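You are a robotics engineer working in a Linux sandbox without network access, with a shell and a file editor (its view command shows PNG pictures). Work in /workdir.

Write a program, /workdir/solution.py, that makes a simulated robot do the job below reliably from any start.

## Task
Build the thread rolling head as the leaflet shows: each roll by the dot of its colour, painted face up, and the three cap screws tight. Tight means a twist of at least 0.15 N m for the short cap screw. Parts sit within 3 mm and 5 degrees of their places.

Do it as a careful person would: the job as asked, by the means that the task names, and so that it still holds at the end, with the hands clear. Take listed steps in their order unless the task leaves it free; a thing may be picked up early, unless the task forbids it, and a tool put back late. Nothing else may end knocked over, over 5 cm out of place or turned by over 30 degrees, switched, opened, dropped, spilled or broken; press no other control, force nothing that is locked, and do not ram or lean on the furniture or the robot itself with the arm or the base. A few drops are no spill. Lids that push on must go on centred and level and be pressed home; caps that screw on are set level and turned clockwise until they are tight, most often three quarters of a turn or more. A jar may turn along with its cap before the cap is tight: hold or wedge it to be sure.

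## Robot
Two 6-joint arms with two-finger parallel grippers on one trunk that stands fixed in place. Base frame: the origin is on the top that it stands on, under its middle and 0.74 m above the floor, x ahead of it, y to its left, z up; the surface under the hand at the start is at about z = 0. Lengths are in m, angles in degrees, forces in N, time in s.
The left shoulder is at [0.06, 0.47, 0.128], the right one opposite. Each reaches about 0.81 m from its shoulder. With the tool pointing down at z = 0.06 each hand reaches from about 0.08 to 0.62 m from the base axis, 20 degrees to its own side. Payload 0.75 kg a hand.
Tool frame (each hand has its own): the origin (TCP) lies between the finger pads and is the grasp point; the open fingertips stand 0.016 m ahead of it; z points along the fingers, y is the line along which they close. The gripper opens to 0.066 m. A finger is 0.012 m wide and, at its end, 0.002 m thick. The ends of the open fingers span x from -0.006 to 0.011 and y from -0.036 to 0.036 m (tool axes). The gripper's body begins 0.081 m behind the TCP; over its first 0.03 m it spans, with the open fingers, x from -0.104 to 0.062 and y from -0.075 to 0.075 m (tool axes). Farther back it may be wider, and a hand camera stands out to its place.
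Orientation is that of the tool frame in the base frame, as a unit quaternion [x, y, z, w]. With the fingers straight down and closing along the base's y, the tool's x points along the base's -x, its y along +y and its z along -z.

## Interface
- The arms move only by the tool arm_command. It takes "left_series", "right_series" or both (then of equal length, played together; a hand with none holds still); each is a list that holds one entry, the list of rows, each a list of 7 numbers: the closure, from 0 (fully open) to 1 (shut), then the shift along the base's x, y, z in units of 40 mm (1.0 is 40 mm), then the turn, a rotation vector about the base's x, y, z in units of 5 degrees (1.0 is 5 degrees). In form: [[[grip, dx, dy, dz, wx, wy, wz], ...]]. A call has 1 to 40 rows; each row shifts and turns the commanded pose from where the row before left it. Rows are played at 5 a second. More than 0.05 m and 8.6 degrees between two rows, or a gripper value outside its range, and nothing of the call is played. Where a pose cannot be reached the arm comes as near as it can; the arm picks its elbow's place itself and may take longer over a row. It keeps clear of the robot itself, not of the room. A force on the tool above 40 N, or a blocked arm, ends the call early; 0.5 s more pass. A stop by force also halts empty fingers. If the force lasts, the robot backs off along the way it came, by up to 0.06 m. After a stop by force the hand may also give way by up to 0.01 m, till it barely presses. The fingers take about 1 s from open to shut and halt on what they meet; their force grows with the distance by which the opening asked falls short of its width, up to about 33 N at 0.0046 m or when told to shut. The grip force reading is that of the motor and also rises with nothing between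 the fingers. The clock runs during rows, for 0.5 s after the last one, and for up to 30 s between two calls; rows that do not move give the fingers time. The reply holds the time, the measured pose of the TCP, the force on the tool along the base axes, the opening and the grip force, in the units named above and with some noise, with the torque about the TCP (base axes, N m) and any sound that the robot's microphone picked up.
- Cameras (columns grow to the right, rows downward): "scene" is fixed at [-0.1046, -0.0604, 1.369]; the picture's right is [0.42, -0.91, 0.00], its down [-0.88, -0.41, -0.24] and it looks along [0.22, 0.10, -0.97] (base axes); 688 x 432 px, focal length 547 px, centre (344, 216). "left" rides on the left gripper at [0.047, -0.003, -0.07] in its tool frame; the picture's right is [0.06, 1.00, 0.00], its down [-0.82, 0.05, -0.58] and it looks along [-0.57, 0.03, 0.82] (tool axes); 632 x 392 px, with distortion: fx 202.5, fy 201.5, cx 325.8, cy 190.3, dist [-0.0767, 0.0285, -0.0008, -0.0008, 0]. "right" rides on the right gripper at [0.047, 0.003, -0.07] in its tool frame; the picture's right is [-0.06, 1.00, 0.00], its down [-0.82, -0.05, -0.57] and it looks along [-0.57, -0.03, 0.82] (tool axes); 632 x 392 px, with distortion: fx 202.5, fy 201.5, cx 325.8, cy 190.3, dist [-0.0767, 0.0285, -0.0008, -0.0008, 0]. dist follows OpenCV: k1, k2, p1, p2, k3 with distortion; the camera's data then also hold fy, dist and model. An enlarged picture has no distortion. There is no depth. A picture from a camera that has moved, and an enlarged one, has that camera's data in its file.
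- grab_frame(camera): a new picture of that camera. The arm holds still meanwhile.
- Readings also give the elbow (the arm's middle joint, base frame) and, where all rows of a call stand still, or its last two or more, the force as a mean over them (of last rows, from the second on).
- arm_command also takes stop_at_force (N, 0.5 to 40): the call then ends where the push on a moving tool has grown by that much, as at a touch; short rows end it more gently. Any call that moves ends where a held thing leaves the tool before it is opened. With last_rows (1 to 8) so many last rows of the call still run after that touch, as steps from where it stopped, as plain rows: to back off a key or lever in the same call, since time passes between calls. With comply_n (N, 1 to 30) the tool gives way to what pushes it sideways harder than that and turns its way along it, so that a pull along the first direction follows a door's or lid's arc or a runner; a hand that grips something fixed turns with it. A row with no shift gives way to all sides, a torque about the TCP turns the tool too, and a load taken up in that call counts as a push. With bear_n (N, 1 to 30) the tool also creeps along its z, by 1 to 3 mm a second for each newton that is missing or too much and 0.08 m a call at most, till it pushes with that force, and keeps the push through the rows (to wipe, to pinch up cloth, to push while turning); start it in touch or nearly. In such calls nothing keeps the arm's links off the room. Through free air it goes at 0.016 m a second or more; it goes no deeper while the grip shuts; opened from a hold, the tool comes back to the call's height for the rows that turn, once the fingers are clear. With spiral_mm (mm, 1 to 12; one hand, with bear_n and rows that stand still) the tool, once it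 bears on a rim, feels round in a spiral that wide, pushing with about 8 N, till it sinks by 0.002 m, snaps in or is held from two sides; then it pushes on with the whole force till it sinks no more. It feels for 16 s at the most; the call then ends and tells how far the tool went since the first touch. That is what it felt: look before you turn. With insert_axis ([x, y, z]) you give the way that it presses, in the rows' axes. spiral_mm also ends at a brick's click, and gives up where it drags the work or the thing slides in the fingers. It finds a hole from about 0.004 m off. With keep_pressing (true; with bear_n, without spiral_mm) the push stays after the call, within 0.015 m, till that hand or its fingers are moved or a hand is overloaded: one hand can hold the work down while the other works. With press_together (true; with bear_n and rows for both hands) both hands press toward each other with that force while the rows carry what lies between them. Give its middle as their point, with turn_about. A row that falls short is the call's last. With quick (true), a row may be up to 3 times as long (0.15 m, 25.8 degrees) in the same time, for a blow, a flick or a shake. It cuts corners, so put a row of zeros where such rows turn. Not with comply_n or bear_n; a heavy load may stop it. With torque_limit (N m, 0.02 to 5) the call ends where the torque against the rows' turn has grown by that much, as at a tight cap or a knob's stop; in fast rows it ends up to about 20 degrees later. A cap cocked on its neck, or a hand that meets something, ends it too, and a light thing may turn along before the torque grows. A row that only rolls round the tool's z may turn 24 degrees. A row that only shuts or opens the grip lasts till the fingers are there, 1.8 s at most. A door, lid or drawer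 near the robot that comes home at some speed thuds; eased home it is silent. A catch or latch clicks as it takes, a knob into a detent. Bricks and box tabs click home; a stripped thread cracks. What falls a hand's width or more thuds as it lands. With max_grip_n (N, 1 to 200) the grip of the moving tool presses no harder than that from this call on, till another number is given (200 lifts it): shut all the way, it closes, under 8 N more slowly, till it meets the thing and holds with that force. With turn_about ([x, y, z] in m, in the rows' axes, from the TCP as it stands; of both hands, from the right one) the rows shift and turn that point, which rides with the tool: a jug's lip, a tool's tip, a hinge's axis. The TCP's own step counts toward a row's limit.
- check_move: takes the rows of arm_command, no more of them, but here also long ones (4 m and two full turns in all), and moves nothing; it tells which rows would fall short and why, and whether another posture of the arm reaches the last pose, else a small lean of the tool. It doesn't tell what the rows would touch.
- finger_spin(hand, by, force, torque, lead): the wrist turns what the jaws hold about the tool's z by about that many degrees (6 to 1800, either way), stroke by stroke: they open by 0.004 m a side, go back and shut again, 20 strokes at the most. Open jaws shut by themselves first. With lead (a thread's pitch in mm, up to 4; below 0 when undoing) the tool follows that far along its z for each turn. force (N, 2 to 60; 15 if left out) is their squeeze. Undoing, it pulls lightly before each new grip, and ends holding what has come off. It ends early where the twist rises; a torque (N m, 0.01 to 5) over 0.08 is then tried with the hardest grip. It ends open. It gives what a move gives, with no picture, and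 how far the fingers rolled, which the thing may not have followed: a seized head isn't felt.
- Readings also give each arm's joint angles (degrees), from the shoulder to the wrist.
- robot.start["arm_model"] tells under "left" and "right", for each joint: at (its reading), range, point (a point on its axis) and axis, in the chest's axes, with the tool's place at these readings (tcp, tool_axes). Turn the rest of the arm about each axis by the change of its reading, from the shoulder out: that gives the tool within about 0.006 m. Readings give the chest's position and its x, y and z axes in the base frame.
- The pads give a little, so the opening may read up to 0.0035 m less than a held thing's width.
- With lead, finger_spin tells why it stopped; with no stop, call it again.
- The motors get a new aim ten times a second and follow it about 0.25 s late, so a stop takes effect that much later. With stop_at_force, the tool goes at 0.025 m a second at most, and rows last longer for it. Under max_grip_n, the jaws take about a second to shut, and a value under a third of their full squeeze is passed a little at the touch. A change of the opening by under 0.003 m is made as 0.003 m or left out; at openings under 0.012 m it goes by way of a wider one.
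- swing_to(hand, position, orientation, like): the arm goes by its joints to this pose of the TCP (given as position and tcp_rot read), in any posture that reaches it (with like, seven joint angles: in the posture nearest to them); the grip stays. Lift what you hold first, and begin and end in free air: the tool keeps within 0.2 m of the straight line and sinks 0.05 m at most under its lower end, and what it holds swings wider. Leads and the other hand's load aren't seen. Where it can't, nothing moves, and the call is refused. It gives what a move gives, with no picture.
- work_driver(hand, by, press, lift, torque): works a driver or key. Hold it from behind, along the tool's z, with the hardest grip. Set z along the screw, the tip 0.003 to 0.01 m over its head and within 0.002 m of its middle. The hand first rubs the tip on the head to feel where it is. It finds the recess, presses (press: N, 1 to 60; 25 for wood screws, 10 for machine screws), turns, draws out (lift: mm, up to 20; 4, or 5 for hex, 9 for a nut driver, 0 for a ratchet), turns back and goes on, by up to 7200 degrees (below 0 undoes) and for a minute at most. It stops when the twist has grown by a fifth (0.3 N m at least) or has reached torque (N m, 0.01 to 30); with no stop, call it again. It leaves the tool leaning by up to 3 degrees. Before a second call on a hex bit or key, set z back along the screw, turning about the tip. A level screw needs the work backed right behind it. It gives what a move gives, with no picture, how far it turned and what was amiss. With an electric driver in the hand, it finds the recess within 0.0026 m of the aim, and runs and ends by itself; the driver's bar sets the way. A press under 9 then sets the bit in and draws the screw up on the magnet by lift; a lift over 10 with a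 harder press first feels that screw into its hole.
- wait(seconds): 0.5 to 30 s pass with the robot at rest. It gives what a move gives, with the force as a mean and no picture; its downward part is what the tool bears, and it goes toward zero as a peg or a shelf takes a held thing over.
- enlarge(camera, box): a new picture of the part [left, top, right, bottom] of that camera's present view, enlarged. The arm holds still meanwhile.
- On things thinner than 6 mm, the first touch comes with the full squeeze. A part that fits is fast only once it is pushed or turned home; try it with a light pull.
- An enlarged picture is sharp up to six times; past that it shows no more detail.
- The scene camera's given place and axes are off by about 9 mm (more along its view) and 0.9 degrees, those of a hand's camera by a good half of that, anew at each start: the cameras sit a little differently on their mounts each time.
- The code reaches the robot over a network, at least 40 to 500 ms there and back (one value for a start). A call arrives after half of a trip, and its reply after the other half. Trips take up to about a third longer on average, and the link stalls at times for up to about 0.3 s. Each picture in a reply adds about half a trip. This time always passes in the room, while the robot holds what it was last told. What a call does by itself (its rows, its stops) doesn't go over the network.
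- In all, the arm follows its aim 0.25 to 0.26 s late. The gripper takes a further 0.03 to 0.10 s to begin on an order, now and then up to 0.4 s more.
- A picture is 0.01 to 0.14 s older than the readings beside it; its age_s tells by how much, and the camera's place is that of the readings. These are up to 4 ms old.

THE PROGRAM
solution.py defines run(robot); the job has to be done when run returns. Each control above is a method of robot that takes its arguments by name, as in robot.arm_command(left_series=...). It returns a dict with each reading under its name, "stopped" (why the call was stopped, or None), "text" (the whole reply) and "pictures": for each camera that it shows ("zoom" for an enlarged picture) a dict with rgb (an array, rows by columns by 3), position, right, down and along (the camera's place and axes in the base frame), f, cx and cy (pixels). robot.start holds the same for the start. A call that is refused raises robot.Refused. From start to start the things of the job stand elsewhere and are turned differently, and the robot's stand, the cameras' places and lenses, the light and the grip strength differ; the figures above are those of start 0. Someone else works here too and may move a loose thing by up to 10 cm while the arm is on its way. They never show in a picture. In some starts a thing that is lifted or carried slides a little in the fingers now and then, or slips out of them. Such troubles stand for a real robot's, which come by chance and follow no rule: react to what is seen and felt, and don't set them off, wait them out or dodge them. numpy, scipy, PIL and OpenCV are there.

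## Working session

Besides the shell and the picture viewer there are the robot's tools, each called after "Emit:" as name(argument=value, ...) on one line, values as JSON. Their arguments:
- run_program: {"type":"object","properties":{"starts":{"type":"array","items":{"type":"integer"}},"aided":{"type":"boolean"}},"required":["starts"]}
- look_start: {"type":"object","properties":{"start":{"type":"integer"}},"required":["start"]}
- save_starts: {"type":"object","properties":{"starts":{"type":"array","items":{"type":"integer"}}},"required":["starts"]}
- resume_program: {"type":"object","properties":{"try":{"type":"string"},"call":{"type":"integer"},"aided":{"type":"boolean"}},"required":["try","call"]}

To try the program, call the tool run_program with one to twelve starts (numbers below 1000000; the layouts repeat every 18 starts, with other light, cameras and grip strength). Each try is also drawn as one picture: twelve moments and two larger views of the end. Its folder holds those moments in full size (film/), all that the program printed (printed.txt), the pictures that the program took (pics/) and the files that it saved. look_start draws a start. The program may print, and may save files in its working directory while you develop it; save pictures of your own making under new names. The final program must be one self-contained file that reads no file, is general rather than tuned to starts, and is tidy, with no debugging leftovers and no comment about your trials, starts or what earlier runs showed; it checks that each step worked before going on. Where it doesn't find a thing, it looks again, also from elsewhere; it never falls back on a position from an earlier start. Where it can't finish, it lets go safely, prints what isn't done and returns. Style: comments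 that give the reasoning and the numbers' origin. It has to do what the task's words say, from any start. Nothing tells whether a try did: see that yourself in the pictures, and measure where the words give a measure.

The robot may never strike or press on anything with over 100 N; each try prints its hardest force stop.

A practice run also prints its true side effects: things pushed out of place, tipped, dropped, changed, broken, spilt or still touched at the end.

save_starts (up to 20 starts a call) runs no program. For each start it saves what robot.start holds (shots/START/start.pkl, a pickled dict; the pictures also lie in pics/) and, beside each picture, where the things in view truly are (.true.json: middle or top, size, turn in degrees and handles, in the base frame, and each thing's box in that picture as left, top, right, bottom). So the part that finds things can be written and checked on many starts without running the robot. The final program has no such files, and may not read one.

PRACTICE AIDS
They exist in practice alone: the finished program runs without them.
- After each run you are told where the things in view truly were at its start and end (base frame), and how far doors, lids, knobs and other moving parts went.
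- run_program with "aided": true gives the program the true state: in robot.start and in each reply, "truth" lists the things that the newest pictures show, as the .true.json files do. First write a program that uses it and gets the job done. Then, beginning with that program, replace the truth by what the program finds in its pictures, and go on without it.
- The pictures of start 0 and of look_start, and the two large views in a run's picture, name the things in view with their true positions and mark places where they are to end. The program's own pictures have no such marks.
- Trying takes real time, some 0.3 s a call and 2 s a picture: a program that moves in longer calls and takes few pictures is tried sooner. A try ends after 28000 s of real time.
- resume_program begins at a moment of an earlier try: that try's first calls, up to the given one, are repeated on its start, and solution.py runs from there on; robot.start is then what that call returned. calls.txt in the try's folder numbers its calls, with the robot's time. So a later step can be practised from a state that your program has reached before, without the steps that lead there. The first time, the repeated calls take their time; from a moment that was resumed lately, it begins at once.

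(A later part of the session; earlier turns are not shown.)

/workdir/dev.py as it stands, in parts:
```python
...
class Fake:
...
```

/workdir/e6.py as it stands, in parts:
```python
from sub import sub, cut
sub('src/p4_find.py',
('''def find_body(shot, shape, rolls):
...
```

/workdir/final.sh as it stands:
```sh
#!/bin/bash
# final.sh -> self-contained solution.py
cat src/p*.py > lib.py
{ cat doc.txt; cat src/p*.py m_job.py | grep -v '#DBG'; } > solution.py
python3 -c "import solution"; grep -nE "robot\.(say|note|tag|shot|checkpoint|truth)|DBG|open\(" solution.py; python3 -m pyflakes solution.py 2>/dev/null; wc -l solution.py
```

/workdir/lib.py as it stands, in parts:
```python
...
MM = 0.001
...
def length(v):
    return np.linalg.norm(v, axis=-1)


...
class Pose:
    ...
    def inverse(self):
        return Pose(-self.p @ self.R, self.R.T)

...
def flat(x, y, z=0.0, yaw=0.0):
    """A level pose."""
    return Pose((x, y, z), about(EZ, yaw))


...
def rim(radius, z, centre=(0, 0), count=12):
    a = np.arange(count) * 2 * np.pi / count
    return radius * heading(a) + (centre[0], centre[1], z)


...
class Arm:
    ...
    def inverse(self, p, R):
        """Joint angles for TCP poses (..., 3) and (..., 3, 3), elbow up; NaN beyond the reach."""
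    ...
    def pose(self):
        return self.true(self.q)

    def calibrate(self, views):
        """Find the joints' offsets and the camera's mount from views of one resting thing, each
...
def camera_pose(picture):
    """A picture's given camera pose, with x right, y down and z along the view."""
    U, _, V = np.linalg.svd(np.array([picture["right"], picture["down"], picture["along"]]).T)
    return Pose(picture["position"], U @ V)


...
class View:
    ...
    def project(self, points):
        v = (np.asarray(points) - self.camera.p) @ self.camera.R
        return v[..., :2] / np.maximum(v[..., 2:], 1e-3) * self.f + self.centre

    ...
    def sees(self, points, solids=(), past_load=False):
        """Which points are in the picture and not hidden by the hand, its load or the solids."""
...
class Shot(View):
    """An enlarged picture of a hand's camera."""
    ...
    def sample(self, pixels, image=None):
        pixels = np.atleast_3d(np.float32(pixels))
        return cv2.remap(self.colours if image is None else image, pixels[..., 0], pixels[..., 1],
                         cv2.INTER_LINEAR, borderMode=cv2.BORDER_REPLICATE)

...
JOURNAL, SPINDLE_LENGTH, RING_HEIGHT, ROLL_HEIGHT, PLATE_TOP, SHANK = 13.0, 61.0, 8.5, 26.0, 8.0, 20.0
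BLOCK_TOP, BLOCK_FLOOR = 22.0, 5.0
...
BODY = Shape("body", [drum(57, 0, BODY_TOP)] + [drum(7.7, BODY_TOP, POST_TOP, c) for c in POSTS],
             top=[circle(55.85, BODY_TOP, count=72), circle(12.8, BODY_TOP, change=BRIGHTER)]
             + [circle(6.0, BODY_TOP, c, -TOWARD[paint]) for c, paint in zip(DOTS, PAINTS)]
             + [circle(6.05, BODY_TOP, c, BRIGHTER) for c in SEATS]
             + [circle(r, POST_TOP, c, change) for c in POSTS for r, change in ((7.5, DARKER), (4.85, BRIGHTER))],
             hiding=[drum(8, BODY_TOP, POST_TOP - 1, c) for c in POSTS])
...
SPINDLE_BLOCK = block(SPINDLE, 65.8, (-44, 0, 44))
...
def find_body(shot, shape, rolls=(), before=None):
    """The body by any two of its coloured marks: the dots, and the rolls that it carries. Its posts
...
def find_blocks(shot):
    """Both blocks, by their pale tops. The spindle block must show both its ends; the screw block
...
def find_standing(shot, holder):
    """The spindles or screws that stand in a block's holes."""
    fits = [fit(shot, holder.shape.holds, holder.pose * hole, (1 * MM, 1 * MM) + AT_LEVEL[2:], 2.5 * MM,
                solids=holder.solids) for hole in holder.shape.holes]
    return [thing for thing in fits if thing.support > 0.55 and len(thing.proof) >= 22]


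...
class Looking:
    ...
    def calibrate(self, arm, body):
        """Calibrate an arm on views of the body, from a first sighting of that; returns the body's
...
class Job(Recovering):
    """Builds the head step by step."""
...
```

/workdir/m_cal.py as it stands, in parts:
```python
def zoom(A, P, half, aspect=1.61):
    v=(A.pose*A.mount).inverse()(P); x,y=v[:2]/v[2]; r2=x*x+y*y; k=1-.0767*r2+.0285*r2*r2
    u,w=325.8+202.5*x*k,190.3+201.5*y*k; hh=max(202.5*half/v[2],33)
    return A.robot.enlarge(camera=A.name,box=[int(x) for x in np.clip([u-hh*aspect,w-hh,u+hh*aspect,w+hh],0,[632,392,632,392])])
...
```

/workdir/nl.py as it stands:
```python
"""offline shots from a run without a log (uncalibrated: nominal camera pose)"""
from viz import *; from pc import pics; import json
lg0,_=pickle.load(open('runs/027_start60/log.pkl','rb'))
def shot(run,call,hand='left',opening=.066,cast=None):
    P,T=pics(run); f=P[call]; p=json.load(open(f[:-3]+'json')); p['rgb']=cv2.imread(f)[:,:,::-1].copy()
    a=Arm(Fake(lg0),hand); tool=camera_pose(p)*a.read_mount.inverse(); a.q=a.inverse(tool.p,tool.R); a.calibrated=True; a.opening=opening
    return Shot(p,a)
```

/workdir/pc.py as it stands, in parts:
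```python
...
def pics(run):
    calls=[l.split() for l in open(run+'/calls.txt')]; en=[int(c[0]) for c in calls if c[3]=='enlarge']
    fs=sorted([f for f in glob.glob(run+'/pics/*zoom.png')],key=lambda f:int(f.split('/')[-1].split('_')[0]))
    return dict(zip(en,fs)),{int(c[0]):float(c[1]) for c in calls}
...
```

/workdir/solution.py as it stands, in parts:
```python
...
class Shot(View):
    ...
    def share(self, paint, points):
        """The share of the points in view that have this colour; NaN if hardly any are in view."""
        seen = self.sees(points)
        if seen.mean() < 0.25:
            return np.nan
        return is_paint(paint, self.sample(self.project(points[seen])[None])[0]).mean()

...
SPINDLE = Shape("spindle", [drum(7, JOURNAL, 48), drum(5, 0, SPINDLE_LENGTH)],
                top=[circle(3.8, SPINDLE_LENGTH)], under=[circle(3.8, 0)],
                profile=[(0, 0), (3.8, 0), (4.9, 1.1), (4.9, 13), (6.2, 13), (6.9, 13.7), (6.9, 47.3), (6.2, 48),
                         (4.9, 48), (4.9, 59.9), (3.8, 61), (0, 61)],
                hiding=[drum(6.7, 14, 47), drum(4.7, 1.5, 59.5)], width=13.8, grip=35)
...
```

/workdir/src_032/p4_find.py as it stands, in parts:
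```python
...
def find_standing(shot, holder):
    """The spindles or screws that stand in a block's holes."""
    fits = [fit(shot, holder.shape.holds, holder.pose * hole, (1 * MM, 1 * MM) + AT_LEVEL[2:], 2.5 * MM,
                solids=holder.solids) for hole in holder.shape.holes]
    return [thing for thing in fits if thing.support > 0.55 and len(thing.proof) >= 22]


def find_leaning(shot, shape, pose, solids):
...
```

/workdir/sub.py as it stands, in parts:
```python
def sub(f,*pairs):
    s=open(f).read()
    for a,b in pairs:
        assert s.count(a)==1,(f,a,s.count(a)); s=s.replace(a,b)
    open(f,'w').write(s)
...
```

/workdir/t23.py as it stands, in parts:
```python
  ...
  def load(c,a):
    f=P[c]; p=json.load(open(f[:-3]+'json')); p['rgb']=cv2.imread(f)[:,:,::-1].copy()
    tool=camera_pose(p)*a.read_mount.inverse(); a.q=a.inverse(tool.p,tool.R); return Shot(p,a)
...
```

View /workdir/v/a.png

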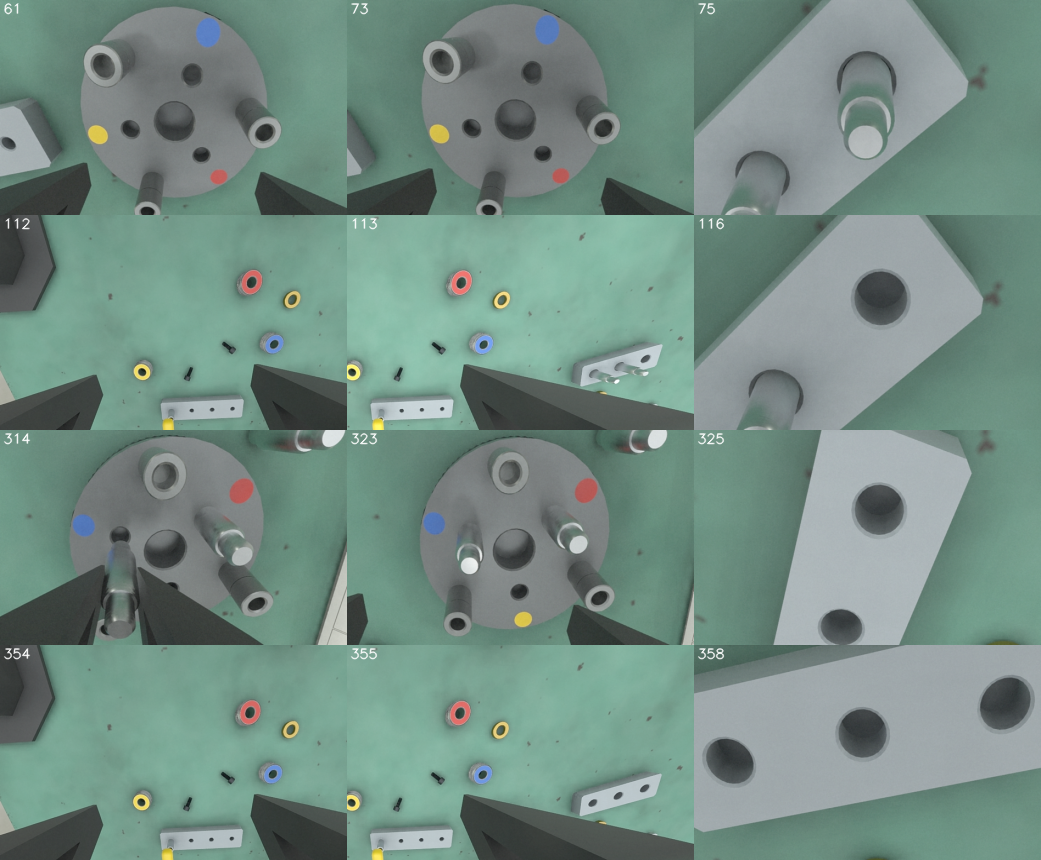

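```bash
cd /workdir; cat runs/032_start134/pics/117_zoom.json 2>/dev/null | head -c 600; ls runs/032_start134/pics | sed -n 7,10p; cat > nl2.py <<'EOF'
"""offline: calibrated shots from a run without a log"""
from nl import *
class Run:
    def __init__(s,run):
        s.P,s.T=pics(run); cs=sorted(s.P); s.J=Job(Fake(lg0)); s.L,s.R=s.J.arms; s.L.opening=s.R.opening=.066
        first=max((h for c in cs[:9] for h in find_body(s.shot(c,s.L),BODY)),key=lambda h:h.quality)
        for c in cs[9:18]: s.shot(c,s.R)
        got=[]
        for a in (s.R,s.L):
            seen=[]; 
            for c in cs[18:40]:
                if len(seen)<8 and s.hand(c) is a:
                    x=s.shot(c,a); seen+=[(x.q,x.camera.inverse()*h.pose) for h in find_body(x,BODY,before=first)]
            got.append(a.calibrate(seen)[0])
        body=flat(*got[1].p[:2],0,got[1].yaw); s.R.base,s.L.base=(body*g.inverse() for g in got); s.body=body
        s.L.calibrated=s.R.calibrated=True
    def hand(s,c):
        p=json.load(open(s.P[c][:-3]+'json'))
        if 'camera' in p or 'of' in p: return s.L if 'left' in str(p.get('camera',p.get('of'))) else s.R
        def bad(a):
            t=camera_pose(p)*a.read_mount.inverse(); q=a.inverse(t.p,t.R)
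            return 99 if np.isnan(q).any() else abs(q[3])+length(t.p-a.shoulder)
        return min(s.J.arms,key=bad)
    def shot(s,c,a=None):
        a=a or s.hand(c); f=s.P[c]; p=json.load(open(f[:-3]+'json')); p['rgb']=cv2.imread(f)[:,:,::-1].copy()
        t=camera_pose(p)*a.read_mount.inverse(); a.q=a.inverse(t.p,t.R); return Shot(p,a)
EOF
python3 -c "
import json,glob
print(json.load(open(sorted(glob.glob('/workdir/runs/032_start134/pics/*zoom.json'))[5])))"
```

```text
{"position": [0.2521, 0.2783, 0.402], "right": [-0.0749, 0.9967, 0.0285], "down": [0.8363, 0.0473, 0.5461], "along": [0.5431, 0.0648, -0.8373], "f": 354.5, "cx": 326.0, "cy": 351.1, "age_s": 0.031}004_zoom.json
004_zoom.png
005_zoom.json
005_zoom.png
{'position': [0.2551, 0.277, 0.4009], 'right': [-0.0564, 0.9984, 0.006], 'down': [0.8357, 0.0439, 0.5474], 'along': [0.5462, 0.0359, -0.8368], 'f': 353.6, 'cx': 76.2, 'cy': 351.3, 'age_s': 0.044}
```

```bash
cd /workdir; cat > t25.py <<'EOF'
from nl2 import *
rows=[]
for run in sys.argv[1:]:
    X=Run(run); cs=sorted(X.P)
    trip=[c for c in cs if (c+1 in X.P and c+2 in X.P) or (c-1 in X.P and c+1 in X.P) or (c-1 in X.P and c-2 in X.P)]
    shots={c:X.shot(c) for c in trip}
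    blocks=[b for c in trip[:18] for b in find_blocks(shots[c]) if b.shape is SPINDLE_BLOCK]
    if not blocks: continue
    B=max(blocks,key=lambda b:b.quality)
    for c,s in shots.items():
        for t in find_standing(s,B):
            k=int(round((B.pose.inverse()(t.centre)[0])/.044))+1
            top=t.pose(rim(2*MM,SPINDLE_LENGTH*MM)); mouth=t.pose(rim(3*MM,(BLOCK_TOP-BLOCK_FLOOR)*MM))
            col=lambda p:np.median(s.sample(s.project(p)[None])[0],0)
            rows.append((run[-3:],c,k,t.support,t.seen,len(t.proof),*col(top),col(mouth)[0],s.sees(top).mean()))
pickle.dump(rows,open(f'v/st_{sys.argv[1][-3:]}.pkl','wb'))
for r in rows:
    if r[1]>27: print(*[round(float(x),2) if not isinstance(x,(str,int)) else x for x in r])
R=np.array([r[3:] for r in rows if r[1]<=27],float); print('first survey',len(R),np.percentile(R,[0,5,25,50,95],axis=0).round(2))
EOF
(timeout 560 python3 t25.py runs/032_start134 runs/032_start130 runs/032_start133 > /tmp/o1.txt 2>&1 &  timeout 560 python3 t25.py runs/032_start131 runs/031_start116 runs/031_start120 runs/031_start121 runs/031_start112 runs/031_start122 > /tmp/o2.txt 2>&1; wait); cat /tmp/o1.txt | awk '$1!="134" || $4<0.72' | head -60; echo; head -50 /tmp/o2.txt
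```

```text
Traceback (most recent call last):
  File "/workdir/t25.py", line 3, in <module>
    for run in sys.argv[1:]:
               ^^^
NameError: name 'sys' is not defined. Did you forget to import 'sys'?

Traceback (most recent call last):
  File "/workdir/t25.py", line 3, in <module>
    for run in sys.argv[1:]:
               ^^^
NameError: name 'sys' is not defined. Did you forget to import 'sys'?
```

```bash
cd /workdir; sed -i '1a import sys' t25.py; (timeout 560 python3 t25.py runs/032_start134 runs/032_start130 runs/032_start133 > /tmp/o1.txt 2>&1 &  timeout 560 python3 t25.py runs/032_start131 runs/031_start116 runs/031_start120 runs/031_start121 runs/031_start112 runs/031_start122 > /tmp/o2.txt 2>&1; wait); cat /tmp/o1.txt | awk '$1!="134" || $4<0.72' | head -40; echo; head -40 /tmp/o2.txt
```

```text
134 94 1 0.63 0.68 40 0.61 -0.07 -0.04 0.07 1.0
134 94 2 0.68 0.62 42 0.74 -0.06 -0.05 -0.06 1.0
134 95 1 0.67 0.68 42 0.61 -0.07 -0.05 0.05 1.0
134 96 0 0.65 0.7 41 -0.72 -0.11 -0.02 -0.69 1.0
134 96 1 0.57 0.68 36 0.61 -0.07 -0.05 -0.01 1.0
134 99 1 0.7 0.62 47 0.7 -0.06 -0.05 -0.14 1.0
134 100 1 0.69 0.62 47 0.7 -0.07 -0.05 -0.14 1.0
134 127 0 0.61 0.7 38 -0.7 -0.11 -0.02 -0.68 1.0
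134 127 1 0.66 0.7 42 0.63 -0.07 -0.05 0.13 1.0
134 127 2 0.63 0.63 40 0.74 -0.06 -0.05 -0.04 1.0
134 128 0 0.59 0.7 37 -0.7 -0.1 -0.03 -0.68 1.0
134 128 1 0.67 0.7 43 0.63 -0.07 -0.05 0.07 1.0
134 128 2 0.67 0.63 42 0.74 -0.06 -0.05 -0.04 1.0
134 129 0 0.64 0.7 41 -0.69 -0.11 -0.03 -0.68 1.0
134 129 1 0.67 0.7 43 0.63 -0.07 -0.04 0.1 1.0
134 131 1 0.68 0.62 47 0.7 -0.06 -0.05 -0.15 1.0
134 219 1 0.65 0.73 43 0.75 -0.06 -0.04 0.63 1.0
134 219 2 0.61 0.62 37 0.82 -0.05 -0.05 0.06 1.0
134 220 1 0.65 0.74 44 0.71 -0.06 -0.05 0.59 1.0
134 220 2 0.66 0.62 40 0.79 -0.05 -0.05 0.03 1.0
134 221 1 0.63 0.73 42 0.69 -0.06 -0.05 0.56 1.0
134 221 2 0.69 0.62 42 0.76 -0.05 -0.05 0.0 1.0
134 336 0 0.59 0.7 38 -0.68 -0.09 -0.02 -0.66 1.0
134 337 0 0.62 0.7 40 -0.71 -0.11 -0.03 -0.68 1.0
134 337 1 0.58 0.7 38 -0.74 -0.1 -0.02 -0.67 1.0
134 338 0 0.59 0.7 38 -0.69 -0.1 -0.02 -0.69 1.0
134 369 0 0.68 0.7 43 -0.69 -0.1 -0.02 -0.64 1.0
134 369 1 0.62 0.68 39 -0.73 -0.09 -0.02 -0.67 1.0
134 370 0 0.64 0.7 41 -0.7 -0.11 -0.02 -0.69 1.0
134 371 0 0.64 0.7 41 -0.71 -0.11 -0.03 -0.68 1.0
first survey 41 [[ 5.7e-01  3.4e-01  3.6e+01  4.3e-01 -8.0e-02 -6.0e-02 -2.7e-01  0.0e+00]
 [ 6.0e-01  4.9e-01  3.7e+01  5.1e-01 -8.0e-02 -6.0e-02 -2.4e-01  6.7e-01]
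 [ 7.3e-01  6.1e-01  4.6e+01  6.5e-01 -7.0e-02 -5.0e-02 -1.7e-01  1.0e+00]
 [ 7.9e-01  6.2e-01  5.4e+01  7.0e-01 -6.0e-02 -5.0e-02 -1.2e-01  1.0e+00]
 [ 9.1e-01  6.8e-01  7.4e+01  9.2e-01 -5.0e-02 -4.0e-02  7.0e-02  1.0e+00]]

116 84 0 0.57 0.68 36 0.67 -0.07 -0.05 0.12 1.0
116 84 1 0.58 0.7 37 0.63 -0.07 -0.05 0.16 1.0
116 84 2 0.72 0.64 46 0.78 -0.07 -0.05 -0.02 1.0
116 85 0 0.57 0.68 36 0.66 -0.07 -0.05 0.15 1.0
116 85 1 0.64 0.7 41 0.63 -0.07 -0.05 0.13 1.0
116 85 2 0.67 0.63 42 0.77 -0.07 -0.05 -0.06 1.0
116 86 0 0.56 0.7 36 0.65 -0.07 -0.05 0.1 1.0
116 86 1 0.57 0.7 37 0.64 -0.07 -0.05 0.11 1.0
116 86 2 0.68 0.54 37 0.77 -0.07 -0.05 -0.06 1.0
116 88 0 0.73 0.6 48 0.74 -0.07 -0.05 -0.15 1.0
116 88 1 0.79 0.62 54 0.72 -0.07 -0.05 -0.16 1.0
116 88 2 0.75 0.61 51 0.72 -0.07 -0.06 -0.12 1.0
116 89 0 0.68 0.6 45 0.72 -0.07 -0.05 -0.16 1.0
116 89 1 0.76 0.62 52 0.72 -0.07 -0.05 -0.16 1.0
116 89 2 0.76 0.61 52 0.71 -0.08 -0.06 -0.1 1.0
116 90 0 0.74 0.6 49 0.74 -0.08 -0.06 -0.12 1.0
116 90 1 0.71 0.62 49 0.73 -0.08 -0.06 -0.11 1.0
116 90 2 0.79 0.61 54 0.72 -0.07 -0.05 -0.12 1.0
116 99 1 0.79 0.64 70 0.43 -0.07 -0.05 -0.23 1.0
116 99 2 0.82 0.64 70 0.56 -0.07 -0.05 -0.19 1.0
116 103 0 0.85 0.64 78 0.45 -0.08 -0.06 -0.31 1.0
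116 103 1 0.8 0.64 70 0.52 -0.08 -0.06 -0.27 1.0
116 263 1 0.69 0.7 45 -0.73 -0.11 -0.03 -0.67 1.0
116 312 0 0.56 0.7 37 -0.76 -0.11 -0.02 -0.74 1.0
116 391 0 0.64 0.7 40 -0.66 -0.09 -0.03 -0.66 1.0
116 391 1 0.6 0.7 39 -0.7 -0.09 -0.02 -0.65 1.0
116 392 0 0.56 0.7 36 -0.68 -0.12 -0.03 -0.68 1.0
116 393 1 0.61 0.7 39 -0.72 -0.11 -0.03 -0.68 1.0
first survey 90 [[ 5.600e-01  3.000e-01  3.500e+01  7.000e-02 -1.600e-01 -1.100e-01
  -2.700e-01  0.000e+00]
 [ 6.500e-01  5.900e-01  3.990e+01  5.300e-01 -8.000e-02 -7.000e-02
  -2.200e-01  1.000e+00]
 [ 7.400e-01  6.100e-01  5.000e+01  6.500e-01 -7.000e-02 -6.000e-02
  -1.600e-01  1.000e+00]
 [ 7.800e-01  6.200e-01  5.500e+01  7.000e-01 -7.000e-02 -6.000e-02
  -1.200e-01  1.000e+00]
 [ 8.800e-01  6.500e-01  7.555e+01  8.000e-01 -5.000e-02 -4.000e-02
   4.000e-02  1.000e+00]]
```

```bash
cd /workdir; python3 - <<'EOF'
from sub import sub
sub('src/p4_find.py',
('''    """The spindles or screws that stand in a block's holes."""
''','''    """The spindles or screws that stand in a block's holes. From straight above, an empty hole has
    the outline of a spindle, but not its pale end."""
'''),
('''    return [thing for thing in fits if thing.support > 0.55 and len(thing.proof) >= 22]
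''','''    return [thing for thing in fits if thing.support > 0.55 and len(thing.proof) >= 22
            and not (thing.shape is SPINDLE and shot.share("pale", thing.pose(rim(2 * MM, SPINDLE.height))) < 0.5)]
'''))
EOF
./final.sh; cp v/st_134.pkl /tmp/a134.pkl; cp v/st_131.pkl /tmp/a131.pkl; (timeout 560 python3 t25.py runs/032_start134 runs/032_start130 runs/032_start133 > /tmp/o1.txt 2>&1 &  timeout 560 python3 t25.py runs/032_start131 runs/031_start116 runs/031_start120 runs/031_start121 runs/031_start112 runs/031_start122 > /tmp/o2.txt 2>&1; wait); python3 - <<'EOF'
import pickle
for k in ('134','131'):
    a,b=pickle.load(open(f'/tmp/a{k}.pkl','rb')),pickle.load(open(f'/workdir/v/st_{k}.pkl','rb'))
    kept={r[:3] for r in b}; gone=[r for r in a if r[:3] not in kept]
    print(len(a),len(b),'dropped with a bright top:',[r[:3] for r in gone if r[6]>-.3],'dark tops kept:',[r[:3] for r in b if r[6]<-.3],'late kept:',sorted({r[0] for r in b if r[1]>230}))
EOF
awk 'length>120{print FNR": "length}' solution.py
```

```text
2458 solution.py
102 90 dropped with a bright top: [] dark tops kept: [] late kept: ['134']
118 112 dropped with a bright top: [] dark tops kept: [] late kept: []
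```

```bash
cd /workdir; rm -rf src_033; cp -r src src_033; cp solution.py final_033.py
```

```text
(no output)
```

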